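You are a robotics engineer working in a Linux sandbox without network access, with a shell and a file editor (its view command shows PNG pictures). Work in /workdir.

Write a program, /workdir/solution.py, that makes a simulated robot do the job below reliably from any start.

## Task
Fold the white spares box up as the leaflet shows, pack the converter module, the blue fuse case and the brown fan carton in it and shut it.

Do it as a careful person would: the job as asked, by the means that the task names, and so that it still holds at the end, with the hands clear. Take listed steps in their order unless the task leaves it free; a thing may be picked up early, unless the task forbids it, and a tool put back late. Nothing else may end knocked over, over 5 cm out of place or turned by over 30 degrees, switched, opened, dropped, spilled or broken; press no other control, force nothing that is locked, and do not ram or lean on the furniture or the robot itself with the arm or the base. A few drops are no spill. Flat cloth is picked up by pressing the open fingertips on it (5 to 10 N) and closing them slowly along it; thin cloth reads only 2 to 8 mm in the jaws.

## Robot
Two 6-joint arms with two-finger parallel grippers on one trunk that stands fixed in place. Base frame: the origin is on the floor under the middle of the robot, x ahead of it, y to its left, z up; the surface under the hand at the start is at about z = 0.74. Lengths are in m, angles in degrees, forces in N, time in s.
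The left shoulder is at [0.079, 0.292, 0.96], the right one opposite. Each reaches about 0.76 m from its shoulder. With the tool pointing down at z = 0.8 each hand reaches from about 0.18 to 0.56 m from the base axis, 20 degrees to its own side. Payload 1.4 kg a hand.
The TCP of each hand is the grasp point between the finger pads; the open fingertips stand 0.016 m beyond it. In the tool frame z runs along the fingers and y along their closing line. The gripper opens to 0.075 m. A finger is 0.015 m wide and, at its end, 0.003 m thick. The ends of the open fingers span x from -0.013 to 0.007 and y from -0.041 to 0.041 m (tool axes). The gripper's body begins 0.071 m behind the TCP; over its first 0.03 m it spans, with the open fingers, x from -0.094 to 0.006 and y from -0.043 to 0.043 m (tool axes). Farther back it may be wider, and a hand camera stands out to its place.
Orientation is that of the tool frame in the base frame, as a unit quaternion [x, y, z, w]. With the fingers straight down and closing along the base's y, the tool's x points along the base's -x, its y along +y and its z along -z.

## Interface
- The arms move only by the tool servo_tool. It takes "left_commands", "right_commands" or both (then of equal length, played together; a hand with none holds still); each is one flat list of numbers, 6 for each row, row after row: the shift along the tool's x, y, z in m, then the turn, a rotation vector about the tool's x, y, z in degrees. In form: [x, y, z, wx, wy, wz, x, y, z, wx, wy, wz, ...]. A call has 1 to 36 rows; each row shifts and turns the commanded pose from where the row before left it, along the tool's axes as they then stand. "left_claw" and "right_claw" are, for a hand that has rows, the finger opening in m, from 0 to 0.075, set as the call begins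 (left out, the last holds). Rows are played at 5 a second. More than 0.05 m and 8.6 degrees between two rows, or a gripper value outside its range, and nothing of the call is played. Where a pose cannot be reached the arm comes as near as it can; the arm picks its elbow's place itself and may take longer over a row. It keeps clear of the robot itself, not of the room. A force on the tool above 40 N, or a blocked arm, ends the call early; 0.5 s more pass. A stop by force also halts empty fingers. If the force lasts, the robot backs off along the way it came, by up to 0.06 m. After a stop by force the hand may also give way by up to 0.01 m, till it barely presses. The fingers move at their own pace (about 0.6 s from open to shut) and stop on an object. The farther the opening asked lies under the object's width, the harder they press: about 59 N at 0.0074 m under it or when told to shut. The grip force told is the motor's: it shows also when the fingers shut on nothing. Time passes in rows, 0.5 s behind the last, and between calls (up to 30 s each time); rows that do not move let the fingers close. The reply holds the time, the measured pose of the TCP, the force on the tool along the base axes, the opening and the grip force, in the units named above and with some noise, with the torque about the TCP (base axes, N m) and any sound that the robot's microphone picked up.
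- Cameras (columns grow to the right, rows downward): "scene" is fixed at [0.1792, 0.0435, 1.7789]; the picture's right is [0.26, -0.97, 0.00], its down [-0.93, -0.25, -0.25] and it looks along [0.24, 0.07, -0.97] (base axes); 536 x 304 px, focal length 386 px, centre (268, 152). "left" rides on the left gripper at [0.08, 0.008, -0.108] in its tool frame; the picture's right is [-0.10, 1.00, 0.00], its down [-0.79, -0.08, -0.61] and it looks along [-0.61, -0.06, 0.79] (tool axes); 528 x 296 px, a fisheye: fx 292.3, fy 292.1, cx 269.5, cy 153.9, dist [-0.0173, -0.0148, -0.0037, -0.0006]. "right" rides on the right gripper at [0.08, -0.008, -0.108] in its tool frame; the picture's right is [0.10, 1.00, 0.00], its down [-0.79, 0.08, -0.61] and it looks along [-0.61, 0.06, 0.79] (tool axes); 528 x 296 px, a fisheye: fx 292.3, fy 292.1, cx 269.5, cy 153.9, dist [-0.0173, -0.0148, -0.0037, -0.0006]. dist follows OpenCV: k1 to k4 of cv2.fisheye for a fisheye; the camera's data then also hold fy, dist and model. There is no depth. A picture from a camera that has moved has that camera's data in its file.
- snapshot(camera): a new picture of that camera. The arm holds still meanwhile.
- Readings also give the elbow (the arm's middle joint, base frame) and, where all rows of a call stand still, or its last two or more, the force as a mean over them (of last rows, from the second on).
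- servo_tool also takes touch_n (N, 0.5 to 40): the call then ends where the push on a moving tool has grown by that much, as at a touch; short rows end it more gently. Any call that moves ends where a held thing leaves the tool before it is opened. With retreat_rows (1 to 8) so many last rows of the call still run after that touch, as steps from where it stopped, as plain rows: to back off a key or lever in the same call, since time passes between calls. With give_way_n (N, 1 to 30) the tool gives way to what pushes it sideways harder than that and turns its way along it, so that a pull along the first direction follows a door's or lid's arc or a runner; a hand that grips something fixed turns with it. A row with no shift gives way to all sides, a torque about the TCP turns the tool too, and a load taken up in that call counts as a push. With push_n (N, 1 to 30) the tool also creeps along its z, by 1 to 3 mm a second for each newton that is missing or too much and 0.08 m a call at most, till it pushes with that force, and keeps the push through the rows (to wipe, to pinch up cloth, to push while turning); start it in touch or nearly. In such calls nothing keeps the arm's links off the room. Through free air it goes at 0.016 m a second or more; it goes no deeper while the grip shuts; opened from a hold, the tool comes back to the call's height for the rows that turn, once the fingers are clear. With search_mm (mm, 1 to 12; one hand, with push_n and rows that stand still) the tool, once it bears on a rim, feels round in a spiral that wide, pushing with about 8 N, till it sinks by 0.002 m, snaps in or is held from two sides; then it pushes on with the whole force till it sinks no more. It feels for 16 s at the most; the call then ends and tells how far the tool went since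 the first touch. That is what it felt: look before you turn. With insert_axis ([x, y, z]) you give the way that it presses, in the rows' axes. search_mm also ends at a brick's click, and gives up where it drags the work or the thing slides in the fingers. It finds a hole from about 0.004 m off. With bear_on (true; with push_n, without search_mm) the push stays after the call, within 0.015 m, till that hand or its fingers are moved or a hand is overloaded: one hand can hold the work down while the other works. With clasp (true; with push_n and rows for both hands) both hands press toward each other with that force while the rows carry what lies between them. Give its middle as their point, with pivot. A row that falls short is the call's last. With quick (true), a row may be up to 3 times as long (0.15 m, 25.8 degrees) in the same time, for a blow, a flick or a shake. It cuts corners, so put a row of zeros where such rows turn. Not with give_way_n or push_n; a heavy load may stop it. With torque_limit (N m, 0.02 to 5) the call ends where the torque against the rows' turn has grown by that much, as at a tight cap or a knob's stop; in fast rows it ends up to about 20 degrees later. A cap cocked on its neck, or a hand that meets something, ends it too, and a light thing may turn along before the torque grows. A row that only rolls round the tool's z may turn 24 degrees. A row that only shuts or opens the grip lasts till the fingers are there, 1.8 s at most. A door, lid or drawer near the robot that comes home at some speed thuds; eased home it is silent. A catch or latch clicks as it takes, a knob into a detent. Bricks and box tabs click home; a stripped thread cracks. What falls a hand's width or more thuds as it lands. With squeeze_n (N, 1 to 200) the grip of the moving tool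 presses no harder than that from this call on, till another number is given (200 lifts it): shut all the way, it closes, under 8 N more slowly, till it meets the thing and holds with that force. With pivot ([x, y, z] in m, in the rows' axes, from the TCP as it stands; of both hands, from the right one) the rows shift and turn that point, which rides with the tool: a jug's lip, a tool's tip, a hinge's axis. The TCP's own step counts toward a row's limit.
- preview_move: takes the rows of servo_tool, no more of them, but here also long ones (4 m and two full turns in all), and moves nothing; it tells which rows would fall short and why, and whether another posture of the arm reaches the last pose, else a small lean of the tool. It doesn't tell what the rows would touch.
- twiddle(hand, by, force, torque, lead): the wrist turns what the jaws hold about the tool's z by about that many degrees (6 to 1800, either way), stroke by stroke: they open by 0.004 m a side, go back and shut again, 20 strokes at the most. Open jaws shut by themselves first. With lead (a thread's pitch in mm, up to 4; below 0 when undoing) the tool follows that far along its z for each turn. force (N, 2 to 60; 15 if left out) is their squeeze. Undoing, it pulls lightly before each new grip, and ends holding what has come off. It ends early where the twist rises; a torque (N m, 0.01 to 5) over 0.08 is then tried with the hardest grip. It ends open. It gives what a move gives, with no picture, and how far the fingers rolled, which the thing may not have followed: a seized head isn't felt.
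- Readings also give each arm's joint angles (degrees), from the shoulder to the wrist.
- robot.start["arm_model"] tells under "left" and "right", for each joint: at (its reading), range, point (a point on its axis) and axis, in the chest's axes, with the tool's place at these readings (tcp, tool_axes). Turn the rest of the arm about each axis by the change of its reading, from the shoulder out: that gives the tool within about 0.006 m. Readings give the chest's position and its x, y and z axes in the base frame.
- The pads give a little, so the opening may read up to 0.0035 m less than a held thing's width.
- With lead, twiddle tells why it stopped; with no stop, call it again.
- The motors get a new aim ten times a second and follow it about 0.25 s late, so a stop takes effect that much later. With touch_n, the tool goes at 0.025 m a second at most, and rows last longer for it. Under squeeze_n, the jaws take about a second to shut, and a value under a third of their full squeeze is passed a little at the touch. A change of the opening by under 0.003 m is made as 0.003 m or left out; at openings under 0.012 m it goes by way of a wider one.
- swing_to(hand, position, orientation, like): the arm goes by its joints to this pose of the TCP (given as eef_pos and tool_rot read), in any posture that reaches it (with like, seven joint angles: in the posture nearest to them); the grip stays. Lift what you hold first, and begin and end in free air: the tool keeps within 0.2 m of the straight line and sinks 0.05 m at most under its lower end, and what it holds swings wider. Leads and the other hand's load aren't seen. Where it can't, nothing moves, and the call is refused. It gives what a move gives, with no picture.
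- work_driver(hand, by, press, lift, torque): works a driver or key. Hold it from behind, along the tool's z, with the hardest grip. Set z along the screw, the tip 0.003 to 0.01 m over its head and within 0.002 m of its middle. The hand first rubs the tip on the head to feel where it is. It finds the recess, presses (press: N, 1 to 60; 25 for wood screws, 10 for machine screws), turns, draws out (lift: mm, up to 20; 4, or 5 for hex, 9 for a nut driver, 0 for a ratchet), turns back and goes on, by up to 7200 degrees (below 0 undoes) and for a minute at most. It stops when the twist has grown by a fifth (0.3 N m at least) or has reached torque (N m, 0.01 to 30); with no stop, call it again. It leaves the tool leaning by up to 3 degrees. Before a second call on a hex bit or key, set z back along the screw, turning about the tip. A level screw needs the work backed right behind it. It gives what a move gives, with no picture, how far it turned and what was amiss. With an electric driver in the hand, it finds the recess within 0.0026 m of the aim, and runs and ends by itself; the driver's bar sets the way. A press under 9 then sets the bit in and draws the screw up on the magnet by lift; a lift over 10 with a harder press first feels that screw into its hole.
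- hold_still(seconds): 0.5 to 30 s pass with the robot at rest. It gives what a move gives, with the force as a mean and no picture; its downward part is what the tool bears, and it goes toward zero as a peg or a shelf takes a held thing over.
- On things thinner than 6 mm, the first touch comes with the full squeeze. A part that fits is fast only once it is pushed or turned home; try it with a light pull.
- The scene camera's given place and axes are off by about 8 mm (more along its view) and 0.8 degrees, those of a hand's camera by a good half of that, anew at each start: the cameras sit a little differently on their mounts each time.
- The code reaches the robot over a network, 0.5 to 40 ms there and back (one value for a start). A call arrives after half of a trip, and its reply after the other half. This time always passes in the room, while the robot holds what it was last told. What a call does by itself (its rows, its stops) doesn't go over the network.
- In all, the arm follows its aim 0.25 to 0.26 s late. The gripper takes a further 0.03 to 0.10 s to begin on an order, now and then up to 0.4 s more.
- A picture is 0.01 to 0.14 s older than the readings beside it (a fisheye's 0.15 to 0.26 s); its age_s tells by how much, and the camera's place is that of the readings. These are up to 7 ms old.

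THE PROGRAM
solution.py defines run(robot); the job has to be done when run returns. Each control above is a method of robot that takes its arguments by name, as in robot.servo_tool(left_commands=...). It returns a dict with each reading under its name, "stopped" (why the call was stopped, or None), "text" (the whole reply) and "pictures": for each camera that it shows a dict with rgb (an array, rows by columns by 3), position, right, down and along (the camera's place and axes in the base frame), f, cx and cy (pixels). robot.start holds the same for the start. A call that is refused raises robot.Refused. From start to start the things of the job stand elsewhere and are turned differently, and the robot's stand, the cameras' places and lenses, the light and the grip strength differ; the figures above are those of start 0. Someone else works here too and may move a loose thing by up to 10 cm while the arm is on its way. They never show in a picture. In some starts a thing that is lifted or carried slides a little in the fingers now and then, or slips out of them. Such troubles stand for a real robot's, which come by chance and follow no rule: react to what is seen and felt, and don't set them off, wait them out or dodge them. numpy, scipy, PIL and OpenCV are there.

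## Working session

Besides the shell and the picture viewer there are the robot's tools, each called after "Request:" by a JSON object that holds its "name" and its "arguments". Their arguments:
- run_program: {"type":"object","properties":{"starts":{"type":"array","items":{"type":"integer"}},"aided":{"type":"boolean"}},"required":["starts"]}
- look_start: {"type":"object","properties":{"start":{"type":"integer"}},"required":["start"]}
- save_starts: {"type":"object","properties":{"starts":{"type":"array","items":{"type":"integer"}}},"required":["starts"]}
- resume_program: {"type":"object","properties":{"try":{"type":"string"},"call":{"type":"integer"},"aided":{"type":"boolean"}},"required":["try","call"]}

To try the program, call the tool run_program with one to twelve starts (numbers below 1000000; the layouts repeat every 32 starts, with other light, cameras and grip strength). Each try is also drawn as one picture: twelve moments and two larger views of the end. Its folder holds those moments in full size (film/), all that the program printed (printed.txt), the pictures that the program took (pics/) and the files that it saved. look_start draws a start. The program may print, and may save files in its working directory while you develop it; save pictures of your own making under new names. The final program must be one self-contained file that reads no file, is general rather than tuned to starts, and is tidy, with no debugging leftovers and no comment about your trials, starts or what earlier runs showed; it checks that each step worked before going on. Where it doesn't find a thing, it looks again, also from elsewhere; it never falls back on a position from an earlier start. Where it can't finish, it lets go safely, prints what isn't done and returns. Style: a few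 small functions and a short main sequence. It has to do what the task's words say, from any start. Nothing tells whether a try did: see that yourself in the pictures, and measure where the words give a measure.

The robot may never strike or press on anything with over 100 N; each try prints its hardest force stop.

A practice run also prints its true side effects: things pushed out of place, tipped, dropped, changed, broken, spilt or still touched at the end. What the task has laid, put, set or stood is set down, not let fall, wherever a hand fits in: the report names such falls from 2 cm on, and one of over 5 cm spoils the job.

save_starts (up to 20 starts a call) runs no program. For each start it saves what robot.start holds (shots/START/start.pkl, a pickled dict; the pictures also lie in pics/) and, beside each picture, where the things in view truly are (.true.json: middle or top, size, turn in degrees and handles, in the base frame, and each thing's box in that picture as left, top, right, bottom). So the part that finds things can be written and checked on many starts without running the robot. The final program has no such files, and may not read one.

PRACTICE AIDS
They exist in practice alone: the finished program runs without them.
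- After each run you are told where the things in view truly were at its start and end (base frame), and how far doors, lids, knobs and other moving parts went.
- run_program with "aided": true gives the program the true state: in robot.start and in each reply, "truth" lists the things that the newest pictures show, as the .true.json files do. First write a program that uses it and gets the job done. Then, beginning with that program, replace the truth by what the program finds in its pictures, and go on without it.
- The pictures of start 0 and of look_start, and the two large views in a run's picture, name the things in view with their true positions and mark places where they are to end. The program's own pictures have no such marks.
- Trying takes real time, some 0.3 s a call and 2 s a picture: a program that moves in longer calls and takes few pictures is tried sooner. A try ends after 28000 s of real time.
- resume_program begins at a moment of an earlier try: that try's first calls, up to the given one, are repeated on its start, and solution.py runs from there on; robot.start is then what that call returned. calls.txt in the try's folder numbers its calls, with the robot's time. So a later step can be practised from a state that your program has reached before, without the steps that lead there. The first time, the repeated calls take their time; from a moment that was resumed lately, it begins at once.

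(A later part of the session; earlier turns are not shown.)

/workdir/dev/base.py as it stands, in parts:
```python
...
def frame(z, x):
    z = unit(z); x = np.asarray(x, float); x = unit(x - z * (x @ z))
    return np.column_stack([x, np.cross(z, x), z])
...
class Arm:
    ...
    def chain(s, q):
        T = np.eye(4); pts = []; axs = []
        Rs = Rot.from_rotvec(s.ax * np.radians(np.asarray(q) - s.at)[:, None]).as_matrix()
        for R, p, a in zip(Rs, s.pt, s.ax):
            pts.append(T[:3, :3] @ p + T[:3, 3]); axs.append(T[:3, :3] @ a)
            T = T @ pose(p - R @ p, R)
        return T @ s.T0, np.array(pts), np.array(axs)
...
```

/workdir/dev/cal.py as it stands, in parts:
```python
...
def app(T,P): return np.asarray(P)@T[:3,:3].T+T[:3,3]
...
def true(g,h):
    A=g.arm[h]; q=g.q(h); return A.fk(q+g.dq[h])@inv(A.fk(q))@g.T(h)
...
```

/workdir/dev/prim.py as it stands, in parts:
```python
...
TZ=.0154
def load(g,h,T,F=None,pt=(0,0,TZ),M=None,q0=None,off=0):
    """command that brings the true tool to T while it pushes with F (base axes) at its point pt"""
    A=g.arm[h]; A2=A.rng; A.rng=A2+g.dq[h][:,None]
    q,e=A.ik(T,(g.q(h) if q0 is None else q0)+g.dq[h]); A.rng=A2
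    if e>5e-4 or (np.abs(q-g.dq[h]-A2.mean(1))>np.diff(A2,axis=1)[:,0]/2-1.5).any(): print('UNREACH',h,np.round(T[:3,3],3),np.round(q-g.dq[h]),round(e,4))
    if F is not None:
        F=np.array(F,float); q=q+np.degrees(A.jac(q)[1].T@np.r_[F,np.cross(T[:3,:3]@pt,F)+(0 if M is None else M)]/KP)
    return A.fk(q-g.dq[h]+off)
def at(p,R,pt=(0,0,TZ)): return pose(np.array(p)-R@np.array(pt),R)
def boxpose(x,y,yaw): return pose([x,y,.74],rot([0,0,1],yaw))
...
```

```bash
cd /workdir; ls dev runs | head -80; cat dev/base.py dev/rig.py
```

```text
dev:
__pycache__
base.py
bundle.py
cal.py
colfit.py
colfit2.py
colfit3.py
kin1.py
maps.py
mont.py
ortho.py
prim.py
rig.py
show.py
stiff.py
t2.py
tips.py

runs:
003_start10
004_start0
005_start0
006_start0
007_start0
008_start0
009_start0
010_start0
011_start0
012_start0
013_start0
014_start0
015_start0
016_start0
017_start0
018_start0
019_start0
020_start0
021_start0
022_start0
023_start0
024_start0
025_start0
026_start0
027_start0
028_start0
import time, pickle
import numpy as np, cv2
from scipy.spatial.transform import Rotation as Rot
np.set_printoptions(precision=4, suppress=True, linewidth=170)

def unit(v):
    v = np.asarray(v, float); return v / np.linalg.norm(v)
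def rot(axis, deg):
    return Rot.from_rotvec(unit(axis) * np.radians(deg)).as_matrix()
def pose(p, R):
    T = np.eye(4); T[:3, :3] = R; T[:3, 3] = p; return T
def inv(T):
    return pose(-T[:3, :3].T @ T[:3, 3], T[:3, :3].T)
def frame(z, x):
    z = unit(z); x = np.asarray(x, float); x = unit(x - z * (x @ z))
    return np.column_stack([x, np.cross(z, x), z])
def angle(Ra, Rb):
    return np.degrees(np.linalg.norm(Rot.from_matrix(Ra.T @ Rb).as_rotvec()))
DOWN = np.diag([-1., 1, -1])

class Arm:
    def __init__(s, m, chest):
        k = [0, 1, 3, 4, 5, 6]
        s.at = np.array(m['at'])[k]; s.rng = np.array(m['range'])[k]
        s.pt = np.array(m['point'])[k] + chest; s.ax = np.array([unit(np.array(m['axis'])[i]) for i in k])
        s.T0 = pose(np.array(m['tcp']) + chest, Rot.from_matrix(np.array(m['tool_axes']).T).as_matrix())
    def chain(s, q):
        T = np.eye(4); pts = []; axs = []
        Rs = Rot.from_rotvec(s.ax * np.radians(np.asarray(q) - s.at)[:, None]).as_matrix()
        for R, p, a in zip(Rs, s.pt, s.ax):
            pts.append(T[:3, :3] @ p + T[:3, 3]); axs.append(T[:3, :3] @ a)
            T = T @ pose(p - R @ p, R)
        return T @ s.T0, np.array(pts), np.array(axs)
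    def fk(s, q): return s.chain(q)[0]
    def jac(s, q):
        T, pts, axs = s.chain(q)
        return T, np.vstack([np.cross(axs, T[:3, 3] - pts).T, axs.T])
    def ik(s, T, q=None, n=40):
        q = np.array(s.at if q is None else q, float); W = np.array([1, 1, 1, .2, .2, .2])
        for _ in range(n):
            F, J = s.jac(q)
            e = np.r_[T[:3, 3] - F[:3, 3], Rot.from_matrix(T[:3, :3] @ F[:3, :3].T).as_rotvec()] * W
            if np.linalg.norm(e) < 1e-4: break
            J = J * W[:, None]
            d = np.degrees(np.linalg.solve(J.T @ J + 1e-4 * np.eye(6), J.T @ e))
            q = np.clip(q + d * min(1, 25 / np.abs(d).max()), s.rng[:, 0], s.rng[:, 1])
        return q, np.linalg.norm(e)
from base import *
SHORT={'white spares box left side':'sL','white spares box right side':'sR','white spares box left front ear':'efL','white spares box right front ear':'efR',
'white spares box left back ear':'ebL','white spares box right back ear':'ebR','white spares box front wall':'fw','white spares box wall top':'wt','white spares box inner wall':'iw',
'white spares box back wall':'bw','white spares box lid':'lid','white spares box left lid wing':'wL','white spares box right lid wing':'wR','white spares box lid flap':'fl'}
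H=('left','right')
def rays(pic, uv):
    uv=np.atleast_2d(np.asarray(uv,float))
    x=(uv[:,0]-pic['cx'])/pic['f']; y=(uv[:,1]-pic['cy'])/pic.get('fy',pic['f'])
    if pic.get('model')=='fisheye':
        k=pic['dist']; rd=np.hypot(x,y)+1e-12; t=rd.copy()
        for _ in range(8): t=rd/(1+k[0]*t**2+k[1]*t**4+k[2]*t**6+k[3]*t**8)
        return np.c_[x/rd*np.sin(t),y/rd*np.sin(t),np.cos(t)]
    d=np.c_[x,y,np.ones_like(x)]; return d/np.linalg.norm(d,axis=1,keepdims=True)
def campose(pic):
    return pose(pic['position'],Rot.from_matrix(np.column_stack([pic['right'],pic['down'],pic['along']])).as_matrix())
def project(pic, C, P):
    X=(np.atleast_2d(P)-C[:3,3])@C[:3,:3]
    if pic.get('model')=='fisheye':
        k=pic['dist']; r=np.hypot(X[:,0],X[:,1])+1e-12; t=np.minimum(np.arctan2(r,X[:,2]),1.45)
        s=t*(1+k[0]*t**2+k[1]*t**4+k[2]*t**6+k[3]*t**8)/r
    else: s=1/np.maximum(X[:,2],1e-3)
    return np.c_[X[:,0]*s*pic['f']+pic['cx'],X[:,1]*s*pic.get('fy',pic['f'])+pic['cy']]
def onplane(pic,C,uv,z):
    d=rays(pic,uv)@C[:3,:3].T
    return C[:3,3]+d*((z-C[2,3])/d[:,2])[:,None]

class Rig:
    def __init__(s, robot, state=None):
        s.robot=robot; s.r=robot.start; s.n=0; s.log=[]; s.pics=[]; s.truth={}
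        if state:
            s.__dict__.update(pickle.load(open(state,'rb'))); s.r=robot.start
        else:
            s.arm={h:Arm(robot.start['arm_model'][h],np.array(robot.start['chest position'])) for h in H}
            s.cmd={h:s.T(h) for h in H}
        s.take(s.r)
    def save(s,tag=''):
        pickle.dump({k:v for k,v in s.__dict__.items() if k not in('robot','r','pics','log')},open('state_%d.pkl'%s.n,'wb'))
        print('#### state',s.n,tag)
    def dump(s):
        pickle.dump(dict(log=s.log,pics=s.pics),open('log.pkl','wb'))
    def take(s,r):
        if 'clock' in r: s.r=r
        for t in r.get('truth') or []: s.truth[SHORT.get(t['name'],t['name'])]=t
        s.log.append((s.n,{k:v for k,v in r.items() if k not in('pictures','text')},{h:s.cmd[h].copy() for h in H}))
    def call(s,name,**kw):
        r=getattr(s.robot,name)(**kw); s.n+=1; s.take(r); return r
    def T(s,h): return pose(s.r[h+'_eef_pos'],Rot.from_quat(s.r[h+'_tool_rot']).as_matrix())
    def q(s,h): return np.array(s.r[h+'_joint angles'])[[0,1,3,4,5,6]]
    def F(s,h): return np.array(s.r.get(h+'_mean force',s.r[h+'_force']))
    def snap(s,c,tag=''):
        r=s.call('snapshot',camera=c); p=dict(r['pictures'][c]); p.update(cam=c,n=s.n,tag=tag,truth=dict(s.truth))
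        if c in H: p.update(T=s.T(c),q=s.q(c))
        p['Ts']={h:s.T(h) for h in H}; p['qs']={h:s.q(h) for h in H}
        s.pics.append(p); return p
    def angles(s):
        now={t['name'] for t in s.log[-1][1].get('truth') or []}
        return ' '.join('%s=%.1f'%(k,t['now']) for k,t in s.truth.items() if 'now' in t and abs(t['now'])>0.15 and t['name'] in now)
    def go(s,left=None,right=None,step=0.03,turn=7,still=0,**kw):
        ways={h:([w] if isinstance(w,np.ndarray) else list(w)) for h,w in zip(H,(left,right)) if w is not None}
        L=max(len(w) for w in ways.values())
        rows={h:[] for h in ways}; cur={h:s.cmd[h] for h in ways}; ps={h:[] for h in ways}
        for i in range(L):
            tg={h:w[min(i,len(w)-1)] for h,w in ways.items()}
            n=max(1,max(int(np.ceil(max(np.linalg.norm(tg[h][:3,3]-cur[h][:3,3])/step,angle(tg[h][:3,:3],cur[h][:3,:3])/turn)-1e-6)) for h in ways))
            for h in ways:
                A=cur[h]; v=Rot.from_matrix(A[:3,:3].T@tg[h][:3,:3]).as_rotvec()
                for k in range(1,n+1):
                    B=pose(A[:3,3]+(tg[h][:3,3]-A[:3,3])*k/n,A[:3,:3]@Rot.from_rotvec(v*k/n).as_matrix())
                    D=inv(cur[h])@B; rows[h].append(np.r_[D[:3,3],np.degrees(Rot.from_matrix(D[:3,:3]).as_rotvec())]); cur[h]=B; ps[h].append(B)
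        for h in ways: rows[h]+=[np.zeros(6)]*still; ps[h]+=[ps[h][-1]]*still
        N=len(next(iter(rows.values())))
        for a in range(0,N,36):
            for h in ways: s.cmd[h]=ps[h][min(a+36,N)-1]
            r=s.call('servo_tool',**{h+'_commands':[float(x) for x in np.ravel(rows[h][a:a+36])] for h in ways},**kw)
            short=[k[:5]+': '+v for k,v in r.items() if 'out of reach' in k]
            if r['stopped'] or short:
                print('STOP',(r['stopped'] or '')[:90],short)
                if short and getattr(s,'strict',True): raise RuntimeError('short')
                for h in ways: s.cmd[h]=s.T(h)
                break
        return r
    def say(s,tag,hs=H):
        o='[%d] %s '%(s.n,tag)
        for h in hs:
            T=s.T(h); o+='| %s p%s e%s a%.1f F%s g%.1f '%(h[0],np.round(T[:3,3]*1000,1),np.round((T[:3,3]-s.cmd[h][:3,3])*1000,1),angle(T[:3,:3],s.cmd[h][:3,:3]),np.round(s.F(h),1),s.r[h+'_finger_gap']*1000)
        print(o,'|',s.angles())
```

```bash
cd /workdir; cat dev/cal.py dev/prim.py dev/tips.py; cat solution.py
```

```text
from rig import *
from tips import find_tips
from scipy.optimize import least_squares
from scipy.ndimage import map_coordinates
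def D(x): return pose(x[:3],Rot.from_rotvec(x[3:]).as_matrix())
def lg(T): return np.r_[T[:3,3],Rot.from_matrix(T[:3,:3]).as_rotvec()]
def app(T,P): return np.asarray(P)@T[:3,:3].T+T[:3,3]
SEG={'iw':[[(0,-193.3),(33,-193.3)],[(41,-196.2),(69,-196.2)],[(77,-193.3),(93,-193.3)],[(96.3,-189),(98.8,-143)]],
'ef':[[(107,-138.9),(141,-138.9)],[(144.2,-136.1),(151.5,-121.7)],[(153,-117),(153,-82)]],'s':[[(155,-75),(155,75)]],
'eb':[[(153.1,82),(153.1,115)],[(152.4,120.2),(144.5,135.9)],[(140,138.7),(108,138.7)]],
'w':[[(108.4,144.5),(119.9,154)],[(121.9,156.3),(130.6,168.5)],[(133,172.4),(140.6,187.2)],[(142.6,193),(142.6,261)],[(140.3,265.8),(101.3,281.2)]],
'fl':[[(92.4,291.2),(81.9,330.8)],[(79,334.2),(0,334.2)]],'base':[[(72,-77.9),(40,-77.9)],[(40,-73.3),(72,-73.3)],[(37.7,-76.5),(37.7,-74.7)],[(74.5,-74.7),(74.5,-76.5)]]}
def samples():
    S=[];N=[]
    for k,v in SEG.items():
        for a,b in np.array(v,float)/1000:
            n=max(2,int(np.linalg.norm(b-a)/0.004)); d=unit(b-a)
            for t in np.linspace(0,1,n):
                p=a+(b-a)*t
                for m in (1,-1): S.append((p[0]*m,p[1],0.003,d[1]*m,-d[0],0)); N.append(k+('' if k in('iw','fl','base') else 'R' if m>0 else 'L'))
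    return np.array(S),np.array(N)
S,SN=samples()
def meas(p,C,P,Nn,R):
    u=project(p,C,P); t=project(p,C,P+0.001*np.cross([0,0,1],Nn))-u; o=project(p,C,P+0.001*Nn)-u
    n=np.c_[t[:,1],-t[:,0]]; n/=np.linalg.norm(n,axis=1,keepdims=True)+1e-12; n*=np.sign((n*o).sum(1))[:,None]
    k=np.arange(-R-3,R+3.01,0.5); U=u[:,None]+n[:,None]*k[None,:,None]
    im=p['rgb'].astype(float); f=lambda c:map_coordinates(im[:,:,c],[U[...,1],U[...,0]],order=1,cval=np.nan)
    b=f(2); r=f(0)
    gr=np.nan_to_num(b[:,4:-8]-b[:,8:-4])
    sc=gr*np.exp(-0.5*(k[6:-6]/R/1.2)**2)
    j=np.clip(sc.argmax(1),1,gr.shape[1]-2); I=np.arange(len(j))
    a0,a1,a2=gr[I,j-1],gr[I,j],gr[I,j+1]; off=k[6+j]+0.5*np.clip(0.5*(a0-a2)/(a0-2*a1+a2-1e-9),-1,1)
    ok=(a1>35)&(b[I,j+1]>120)&(r[I,j+10]>b[I,j+10]*1.25)&(r[I,j+10]>70)
    return ok,u+n*off[:,None],n
def fitcam(p,C,Rs=(25,18,12,8,5,3,2.5),skip=()):
    """C: camera pose in the box frame"""
    s=S[~np.isin(SN,skip)]; x=np.zeros(6)
    for R in Rs:
        ok,m,n=meas(p,C@D(x),s[:,:3],s[:,3:],R)
        r=least_squares(lambda x:np.r_[((project(p,C@D(x),s[ok,:3])-m[ok])*n[ok]).sum(1),x[:3]*R*20,x[3:]*R*4],x,loss='cauchy',f_scale=R/5); x=r.x
    return C@D(x),int((np.abs(r.fun)<0.6).sum())
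TIP=np.array([[.0072,-.0386,.012],[.0072,.0386,.012]])
def mount(ps):
    p=ps[0]; Ms=np.array([lg(inv(q['T'])@campose(q)) for q in ps]); M=D(Ms.mean(0))
    t=find_tips(np.max([q['rgb'].max(2) for q in ps],0),p,M)
    r=least_squares(lambda x:(project(p,M,TIP+x)-t[:,:2]).ravel(),np.zeros(3)); M[:3,3]-=r.x
    return M
def truebox(g):
    t=g.truth; b=t['white spares box']; c=np.array(b['centre']); c[2]=0.74
    if abs(t['bw']['now'])<0.5 and abs(t['lid']['now'])<0.5: d=np.array(t['lid']['centre'])-np.array(t['fw']['pivot'])
    else: d=np.array(t['bw']['pivot'])-np.array(t['fw']['pivot'])
    return pose(c,rot([0,0,1],np.degrees(np.arctan2(d[1],d[0]))-90))
def calibrate(g,h,ps,B):
    A=g.arm[h]; M=mount(ps); obs=[]; dq=np.zeros(6)
    for p in ps:
        T=A.fk(p['q']+dq)@inv(A.fk(p['q']))@p['T']
        C,n=fitcam(p,inv(B)@T@M); obs.append((p['q'],p['T'],B@C@inv(M)))
        def res(v):
            o=[]
            for q,T,X in obs:
                e=lg(inv(X)@A.fk(q+v)@inv(A.fk(q))@T); o.append(np.r_[e[:3]*1000,e[3:]*57.3*3])
            return np.r_[np.ravel(o),v/3]
        r=least_squares(res,dq); dq=r.x
    print(h,'dq',np.round(dq,2),'rms',np.round(r.fun[:-6].reshape(-1,6).std(0),1))
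    g.__dict__.setdefault('dq',{})[h]=dq; g.__dict__.setdefault('M',{})[h]=M
def true(g,h):
    A=g.arm[h]; q=g.q(h); return A.fk(q+g.dq[h])@inv(A.fk(q))@g.T(h)
KP=np.array([80,80,80,10,10,10.])
def aim(g,h,T,q0=None):
    F=None
    if isinstance(T,tuple): T,F=T
    A=g.arm[h]; A2=A.rng; A.rng=A2+g.dq[h][:,None]
    q,e=A.ik(T,(g.q(h) if q0 is None else q0)+g.dq[h]); A.rng=A2
    if e>5e-4 or (np.abs(q-g.dq[h]-A2.mean(1))>np.diff(A2,axis=1)[:,0]/2-1.5).any(): print('UNREACH',h,np.round(T[:3,3],3),np.round(q-g.dq[h]),round(e,4))
    if F is not None:
        F=g.B[:3,:3]@F; J=A.jac(q)[1]; q=q+np.degrees(J.T@np.r_[F,np.cross(T[:3,2]*0.016,F)]/KP)
    return A.fk(q-g.dq[h])
def tool(g,tip,z,x,pt=(0,0,0.016)):
    """pose of the TCP with tool point pt at tip (mm, box frame)"""
    R=frame(z,x); return g.B@pose(np.array(tip)/1000-R@np.array(pt),R)
def mv(g,left=None,right=None,**kw):
    f=lambda h,w: None if w is None else [aim(g,h,T) for T in (w if isinstance(w,list) else [w])]
    return g.go(f('left',left),f('right',right),**kw)
def rep(g,tag,hs=H):
    o='[%d] %s '%(g.n,tag); B=truebox(g)
    for h in hs:
        T=inv(B)@true(g,h); o+='| %s tip%s e%s F%s g%.1f '%(h[0],np.round(app(T,[0,0,.016])*1000,1),np.round(B[:3,:3].T@(g.T(h)[:3,3]-g.cmd[h][:3,3])*1000,1),np.round(B[:3,:3].T@g.F(h),1),g.r[h+'_finger_gap']*1000)
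    b=g.truth['white spares box']; d=inv(g.B)@B
    print(o,'| box',np.round(d[:2,3]*1000),'%.1f t%s |'%(np.degrees(np.arctan2(d[1,0],d[0,0])),b['tilt']),g.angles(),*[v for k,v in g.r.items() if 'sound' in k or 'hear' in k])
def resume(robot,run,n,state='/workdir/runs/006_start0/state_24.pkl'):
    g=Rig(robot,state); g.n=n
    g.cmd=[c for k,r,c in pickle.load(open('/workdir/runs/%s/log.pkl'%run,'rb'))['log'] if k==n][-1]
    return g
def rep(g,tag,hs=H):
    o='[%d] %s '%(g.n,tag); B=truebox(g)
    for h in hs:
        T=inv(B)@true(g,h); o+='| %s tip%s F%s g%.1f '%(h[0],np.round(app(T,getattr(g,'pt',{}).get(h,[0,0,.0154]))*1000,1),np.round(B[:3,:3].T@g.F(h),1),g.r[h+'_finger_gap']*1000)
    b=g.truth['white spares box']; d=inv(g.B)@B
    print(o,'| box',np.round(d[:2,3]*1000),'%.1f t%s |'%(np.degrees(np.arctan2(d[1,0],d[0,0])),b['tilt']),g.angles(),*[v for k,v in g.r.items() if 'sound' in k or 'hear' in k])
def track(g,h,Ts,gain=0.8,cap=(6,6,5,22,22,8),off=None,**kw):
    """closed loop along true poses; returns the joint offset reached"""
    A=g.arm[h]; off=np.zeros(6) if off is None else off
    for T in Ts:
        q,e=A.ik(T,g.q(h)+g.dq[h]); q=q-g.dq[h]
        g.go(**{h:A.fk(q+off)},**kw)
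        off=np.clip(off+gain*(q-g.q(h)),-np.array(cap),cap)
    return off
from cal import *
TZ=.0154
def load(g,h,T,F=None,pt=(0,0,TZ),M=None,q0=None,off=0):
    """command that brings the true tool to T while it pushes with F (base axes) at its point pt"""
    A=g.arm[h]; A2=A.rng; A.rng=A2+g.dq[h][:,None]
    q,e=A.ik(T,(g.q(h) if q0 is None else q0)+g.dq[h]); A.rng=A2
    if e>5e-4 or (np.abs(q-g.dq[h]-A2.mean(1))>np.diff(A2,axis=1)[:,0]/2-1.5).any(): print('UNREACH',h,np.round(T[:3,3],3),np.round(q-g.dq[h]),round(e,4))
    if F is not None:
        F=np.array(F,float); q=q+np.degrees(A.jac(q)[1].T@np.r_[F,np.cross(T[:3,:3]@pt,F)+(0 if M is None else M)]/KP)
    return A.fk(q-g.dq[h]+off)
def at(p,R,pt=(0,0,TZ)): return pose(np.array(p)-R@np.array(pt),R)
def boxpose(x,y,yaw): return pose([x,y,.74],rot([0,0,1],yaw))
def yawof(B): return np.degrees(np.arctan2(B[1,0],B[0,0]))
def drag(g,h,B1,spot,xdir,F=10,tries=3):
    """spot (mm) and camera direction in the box frame"""
    for _ in range(tries):
        g.snap('scene'); B0=truebox(g); d=inv(B0)@B1
        print('drag err',np.round(d[:2,3]*1000),round(yawof(d),1))
        if np.linalg.norm(d[:2,3])<.006 and abs(yawof(d))<2: break
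        Tb=lambda z:at(np.r_[spot,z]/1000,frame([0,0,-1],xdir))
        g.go(**{h:[load(g,h,B0@Tb(70)),load(g,h,B0@Tb(10))],h+'_claw':.075})
        g.go(**{h:load(g,h,B0@Tb(3),[0,0,-F])},step=.01)
        n=int(max(np.linalg.norm(d[:2,3])/.02,abs(yawof(d))/5))+1; off=np.zeros(6); A=g.arm[h]
        for k in list(range(1,n+1))+[n]*2:
            T=pose(B0[:3,3]+(B1[:3,3]-B0[:3,3])*k/n,rot([0,0,1],yawof(B0)+yawof(d)*k/n))@Tb(3)
            g.go(**{h:load(g,h,T,[0,0,-F],off=off)})
            X=true(g,h); X[2,3]=T[2,3]; off=off+.8*(A.ik(T,g.q(h))[0]-A.ik(X,g.q(h))[0])
        X=true(g,h); g.go(**{h:[load(g,h,X),load(g,h,pose(X[:3,3]+[0,0,.07],X[:3,:3]))]},step=.02)
    g.B=truebox(g)
class Crease:
    def __init__(s,g,h,o,u,cam,lean=0):
        s.g=g; s.h=h; s.o=np.array(o,float)/1000; s.u=np.array(u,float); s.cam=np.array(cam,float); s.lean=lean
    def T(s,uA,zA,gap,b,F=0):
        g=s.g; R0=frame([0,0,-1],s.cam); sg=-np.sign(R0[:,1]@s.u)
        R=rot(np.cross(s.u,[0,0,1]),b)@R0@rot([0,1,0],s.lean)
        pt=(0 if abs(s.lean)<2 else -.007 if s.lean>0 else .0063,sg*gap/2000,TZ); g.pt={s.h:pt}
        T=g.B@at(s.o+s.u*uA/1000+[0,0,zA/1000],R,pt)
        return load(g,s.h,T,[0,0,-F],pt)
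    def go(s,*way,claw=None,**kw):
        if claw is not None: kw[s.h+'_claw']=claw/1000
        return s.g.go(**{s.h:[s.T(*w) for w in way]},**kw)
    def gap(s): return s.g.r[s.h+'_finger_gap']*1000
def ratchet(c,key,r,tops=(20,45,50,50,50),sq=15,F=25,b0=-4):
    g=c.g; a=lambda: g.truth[key]['now']
    for i,top in enumerate(tops):
        w=8+r*np.cos(np.radians(a())); w0=min(75,w+8)
        c.go((-8+w-w0+4,12,w0,b0),claw=w0,squeeze_n=200); c.go((-8+w-w0+4,3,w0,b0,3),step=.005); c.go((-8,3,w,b0,3),claw=w,still=1)
        c.go((-8,3,w,b0,F)); c.go((-8,3,w,b0,F),claw=0,squeeze_n=sq,still=4); a1=a(); w=c.gap()
        if w<25: print('pinched',a1); return
        c.go((-6,3,w-3,top/2,F),(-4,3,w-6,top,F),turn=6,still=1); o=(a(),round(c.gap()))
        c.go((-4,3,c.gap()+8,top,8),claw=min(75,c.gap()+8),still=1,squeeze_n=200); c.go((-10,3,75,top,3),claw=75,still=1); c.go((-15,12,75,0)); g.B=truebox(g)
        print(g.n,'squeezed',a1,round(w),'top',o,'rest',a())
def swing(c,b,r=20.5,F=6):
    t=np.radians(b); return (-r*np.sin(t)-1.5*np.cos(t),1.5+r*np.cos(t)-1.5*np.sin(t),3,b,F)
def ratchet(c,key,r,tops=(20,45,50,50,50),sq=14,F=25,b0=-2.5):
    g=c.g; a=lambda: g.truth[key]['now']
    for i,top in enumerate(tops):
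        e=r*np.cos(np.radians(a())); w=e+10; d=min(20,(75-e)*.62)
        c.go((-d,12,75,b0),claw=75,squeeze_n=200); c.go((-d,3,75,b0,3),step=.005); c.go((-d/2-5,3,w,b0,3),claw=w,still=1)
        c.go((-d/2-5,3,w,b0,F)); c.go((-d/2-5,3,w,b0,F),claw=w-3.5,still=1); f0=g.r[c.h+'_grasp_force']
        c.go((-d/2-5,3,w,b0,F),claw=0,squeeze_n=sq,still=2); a1=a(); w=c.gap()
        if w<25: print('pinched',a1); return
        c.go((-8,3,w,top/2,F),(-6,3,w-3,top,F),turn=6,still=1); o=(a(),round(c.gap()),g.r[c.h+'_grasp_force'])
        c.go((-6,3,c.gap()+8,top,8),claw=min(75,c.gap()+8),still=1,squeeze_n=200); c.go((-10,3,75,top,3),claw=75,still=1); c.go((-15,12,75,0)); g.B=truebox(g)
        print(g.n,'squeezed',a1,f0,round(w),'top',o,'rest',a())
from rig import *
from scipy.optimize import least_squares
def find_tips(grey,pic,M):
    out=[]
    for s in (-1,1):
        u=project(pic,M,np.array([[.007,s*.0385,.016]]))[0]
        x0,y0=int(u[0])-32,int(u[1])-32
        w=cv2.resize(grey[y0:y0+72,x0:x0+64].astype(np.float32),None,fx=4,fy=4,interpolation=cv2.INTER_LINEAR)
        lo=np.percentile(w,3); 
        n,lab,st,_=cv2.connectedComponentsWithStats((w<lo+0.45*(np.percentile(w,60)-lo)).astype(np.uint8))
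        k=np.bincount(lab[-1],minlength=n)[1:].argmax()+1
        ys,xs=np.nonzero(lab==k); top=ys<ys.min()+8
        out.append([x0+(xs[top].mean()+.5)/4-.5,y0+(ys.min())/4-.5, np.percentile(w,60)-lo])
    return np.array(out)
if __name__=='__main__':
    for h in H:
        E=[]
        for i in range(32):
            s=pickle.load(open('shots/%d/start.pkl'%i,'rb')); p=s['pictures'][h]
            M=inv(pose(s[h+'_eef_pos'],Rot.from_quat(s[h+'_tool_rot']).as_matrix()))@campose(p)
            t=find_tips(p['rgb'].max(2),p,M)
            r=least_squares(lambda x:(project(p,M,np.array([[.007,-.0385,.016],[.007,.0385,.016]])+x)-t[:,:2]).ravel(),np.zeros(3))
            if np.abs(r.fun).max()<2 and t[:,2].min()>70: E.append(np.r_[r.x*1000,r.fun[1],M[:3,3]*1000,p['f'],p['cx'],p['cy']])
        E=np.array(E); print(h,len(E),np.round(E.mean(0),2),np.round(E.std(0),2),np.round(np.median(E,0),2),sep='\n')
    L=pickle.load(open('runs/005_start0/log.pkl','rb'))
    for h in H:
        ps=[p for p in L['pics'] if p['cam']==h and p['tag']=='cal']; p=ps[0]; M=inv(p['T'])@campose(p)
        for g in [np.max([p['rgb'].max(2) for p in ps],0),np.median([p['rgb'].max(2) for p in ps],0),ps[2]['rgb'].max(2)]:
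            t=find_tips(g,p,M); r=least_squares(lambda x:(project(p,M,np.array([[.007,-.0385,.016],[.007,.0385,.016]])+x)-t[:,:2]).ravel(),np.zeros(3)); print(h,r.x*1000,r.fun)
import sys; sys.path.insert(0,'/workdir/dev')
from prim import *
def run(robot):
    g=resume(robot,'026_start0',124)
    try: main(g)
    finally: g.dump()
def main(g):
    g.B=truebox(g)
    c=Crease(g,'left',[20,287.5,0],[0,1,0],[-1,0,0]); a=lambda: g.truth['fl']['now']
    ratchet(c,'fl',46.7)
    c.go((-2,3,3,0,8),claw=0,squeeze_n=40,still=4)
    c.go((-2,3,3,0,0),claw=14,still=2); c.go((-7,22,14,0,0),still=1); g.B=truebox(g)
    c.go((-1.5,22,3,0,0),claw=0,still=4); g.save()
    for b in (5,15,25,35,45,55,65):
        c.go(swing(c,b),still=1)
        print(b,np.round(g.F('left'),1),g.r['left_ft_torque'],c.gap(),g.angles())
    g.call('hold_still',seconds=30); print(a(),g.r['left_ft_torque'])
    g.snap('left')
    c.go(swing(c,30,F=0),swing(c,0,F=0)); c.go((-30,22,60,0,0),claw=60,still=3,squeeze_n=200); print(a()); g.save()
```

View /workdir/start0/pics/000_scene.png

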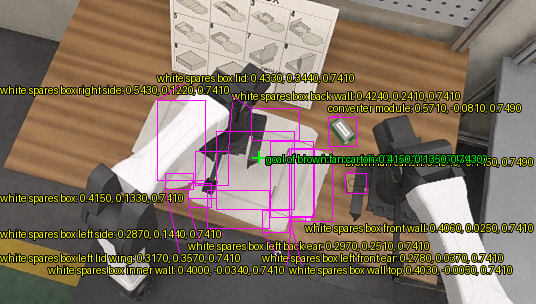

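```bash
cd /workdir; cat > dev/plan.py <<'E'
from prim import *
HAND=np.array([(x,y,z) for x in(-94,6) for y in(-43,43) for z in(-71,-101)]+[(x,y,z) for x in(62,100) for y in(-25,25) for z in(-95,-128)])/1000
def margin(A,Ts,q=None,z0=.745):
    """smallest joint margin (deg), lowest hand point, beam clearance"""
    m=99; low=9; beam=9; qs=[]
    for T in Ts:
        if q is None:
            best=None
            for j6 in(-80,0,80):
                s=A.at.copy(); s[5]=j6; r=A.ik(T,s)
                if best is None or r[1]<best[1]: best=r
            q,e=best
        else: q,e=A.ik(T,q)
        if e>5e-4: return -e*1000,0,0,[q]
        m=min(m,(np.diff(A.rng,axis=1)[:,0]/2-np.abs(q-A.rng.mean(1))).min()); qs.append(q)
        P=app(T,HAND); pts=A.chain(q)[1]; low=min(low,P[:,2].min()-z0,pts[3:5,2].min()-.047-z0)
        P=np.vstack([P,T[:3,3]]); d=lambda P:np.hypot(np.maximum(P[:,0]-.167,0),np.maximum(P[:,2]-.86,0)).min()
        beam=min(beam,d(P),d(pts[3:5])-.047)
    return m,low,beam,qs
def creaseT(B,o,u,cam,lean,uA,zA,gap,b):
    o=np.array(o,float)/1000; u=np.array(u,float)
    R0=frame([0,0,-1],cam); sg=-np.sign(R0[:,1]@u)
    R=rot(np.cross(u,[0,0,1]),b)@R0@rot([0,1,0],lean)
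    pt=(0 if abs(lean)<2 else -.007 if lean>0 else .0063,sg*gap/2000,TZ)
    return B@at(o+u*uA/1000+[0,0,zA/1000],R,pt)
def options(arms,B,os,u,way,leans=(0,-15,15,-30,30),n=3):
    out=[]
    for h in H:
        for o in os:
            for sg in(1,-1):
                cam=sg*np.cross(u,[0,0,1])
                for l in leans:
                    m,low,beam,qs=margin(arms[h],[creaseT(B,o,u,cam,l,*w) for w in way])
                    if m>0: out.append((round(min(m,25)-abs(l)/5+min(0,low*1000-10)+min(0,beam*1000-40),1),h,o,cam.astype(int).tolist(),l,round(m),round(low*1000),round(beam*1000),np.round(qs[-1]).astype(int).tolist()))
    return sorted(out,key=lambda r:-r[0])[:n]
WAY=[(-12,3,70,0),(-8,3,50,25),(-8,3,40,50),(-18,12,3,58)]
if __name__=='__main__':
    g=pickle.load(open('runs/028_start0/state_175.pkl','rb')); arms=g['arm']
    print(arms['left'].rng.tolist(),arms['right'].rng.tolist())
    for x,y,yaw in[(.40,.11,0),(.40,.11,15),(.40,.11,30),(.46,.11,0),(.46,.11,25),(.40,.2,0),(.46,.2,0),(.46,.2,-20)]:
        print(x,y,yaw)
        for r in options(arms,boxpose(x,y,yaw),[(-101.5,d,0) for d in(-45,45)],(-1,0,0),WAY,n=2): print('   ',r)
E
time python3 dev/plan.py; python3 - <<'E'
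import json
t=json.load(open('/workdir/start0/pics/000_scene.true.json')) if __import__('os').path.exists('/workdir/start0/pics/000_scene.true.json') else None
import glob
f=glob.glob('/workdir/shots/0/pics/*scene*.true.json')[0]
t=json.load(open(f))
for x in (t if isinstance(t,list) else t.get('things',t))[:40]:
    if any(k in x['name'] for k in('lid flap','left side','conver','fuse','fan','tab')) or x['name']=='white spares box': print(x)
E
```

```text
[[-148.0, 173.0], [-88.0, 118.0], [2.0, 175.0], [-88.0, 88.0], [2.0, 178.0], [-118.0, 118.0]] [[-148.0, 173.0], [-88.0, 118.0], [2.0, 175.0], [-88.0, 88.0], [2.0, 178.0], [-118.0, 118.0]]
0.4 0.11 0
    (np.float64(-24.9), 'left', (-101.5, 45, 0), [0, -1, 0], 30, 3, -12, 66, [3, 69, 82, 85, 57, 92])
0.4 0.11 15
    (np.float64(7.6), 'left', (-101.5, -45, 0), [0, 1, 0], -30, 14, 12, 61, [23, 70, 67, 74, 32, -53])
    (np.float64(3.0), 'left', (-101.5, 45, 0), [0, 1, 0], -30, 12, 12, 37, [12, 64, 82, 76, 39, -67])
0.4 0.11 30
    (19.0, 'left', (-101.5, -45, 0), [0, 1, 0], -30, 26, 12, 50, [21, 61, 84, 44, 28, -28])
    (np.float64(6.0), 'left', (-101.5, -45, 0), [0, 1, 0], -15, 9, 16, 62, [24, 76, 53, 79, 35, -42])
0.46 0.11 0
0.46 0.11 25
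    (np.float64(6.4), 'left', (-101.5, 45, 0), [0, 1, 0], -30, 12, 12, 74, [10, 69, 70, 76, 34, -57])
    (np.float64(4.3), 'left', (-101.5, -45, 0), [0, 1, 0], -30, 10, 12, 112, [19, 80, 44, 78, 30, -42])
0.4 0.2 0
    (np.float64(-24.9), 'left', (-101.5, -45, 0), [0, -1, 0], 30, 3, -12, 66, [3, 69, 82, 85, 57, 92])
0.46 0.2 0
0.46 0.2 -20
{'name': 'white spares box', 'centre': [0.415, 0.133, 0.741], 'size': [0.203, 0.163, 0.003], 'yaw': -5.0, 'tilt': 0, 'foot_top_z': [0.74, 0.743], 'box': [216, 131, 294, 209]}
{'name': 'converter module', 'centre': [0.571, -0.081, 0.749], 'size': [0.076, 0.044, 0.018], 'yaw': -130.0, 'tilt': 0, 'foot_top_z': [0.74, 0.758], 'box': [328, 117, 356, 146]}
{'name': 'blue fuse case', 'centre': [0.406, -0.308, 0.749], 'size': [0.07, 0.045, 0.019], 'yaw': -120.0, 'tilt': 0, 'foot_top_z': [0.74, 0.759]}
{'name': 'brown fan carton', 'centre': [0.434, -0.145, 0.749], 'size': [0.05, 0.05, 0.018], 'yaw': 18.0, 'tilt': 0, 'foot_top_z': [0.74, 0.758], 'box': [345, 173, 366, 193]}
{'name': 'white spares box left side', 'centre': [0.287, 0.144, 0.741], 'moves': 'turns', 'axis': [0.09, 1.0, 0.0], 'pivot': [0.314, 0.142, 0.741], 'now': 0.0, 'shut_open': [90.0, 0.0], 'box': [207, 190, 269, 228]}
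real	0m5.047s
user	0m5.051s
sys	0m0.059s
```

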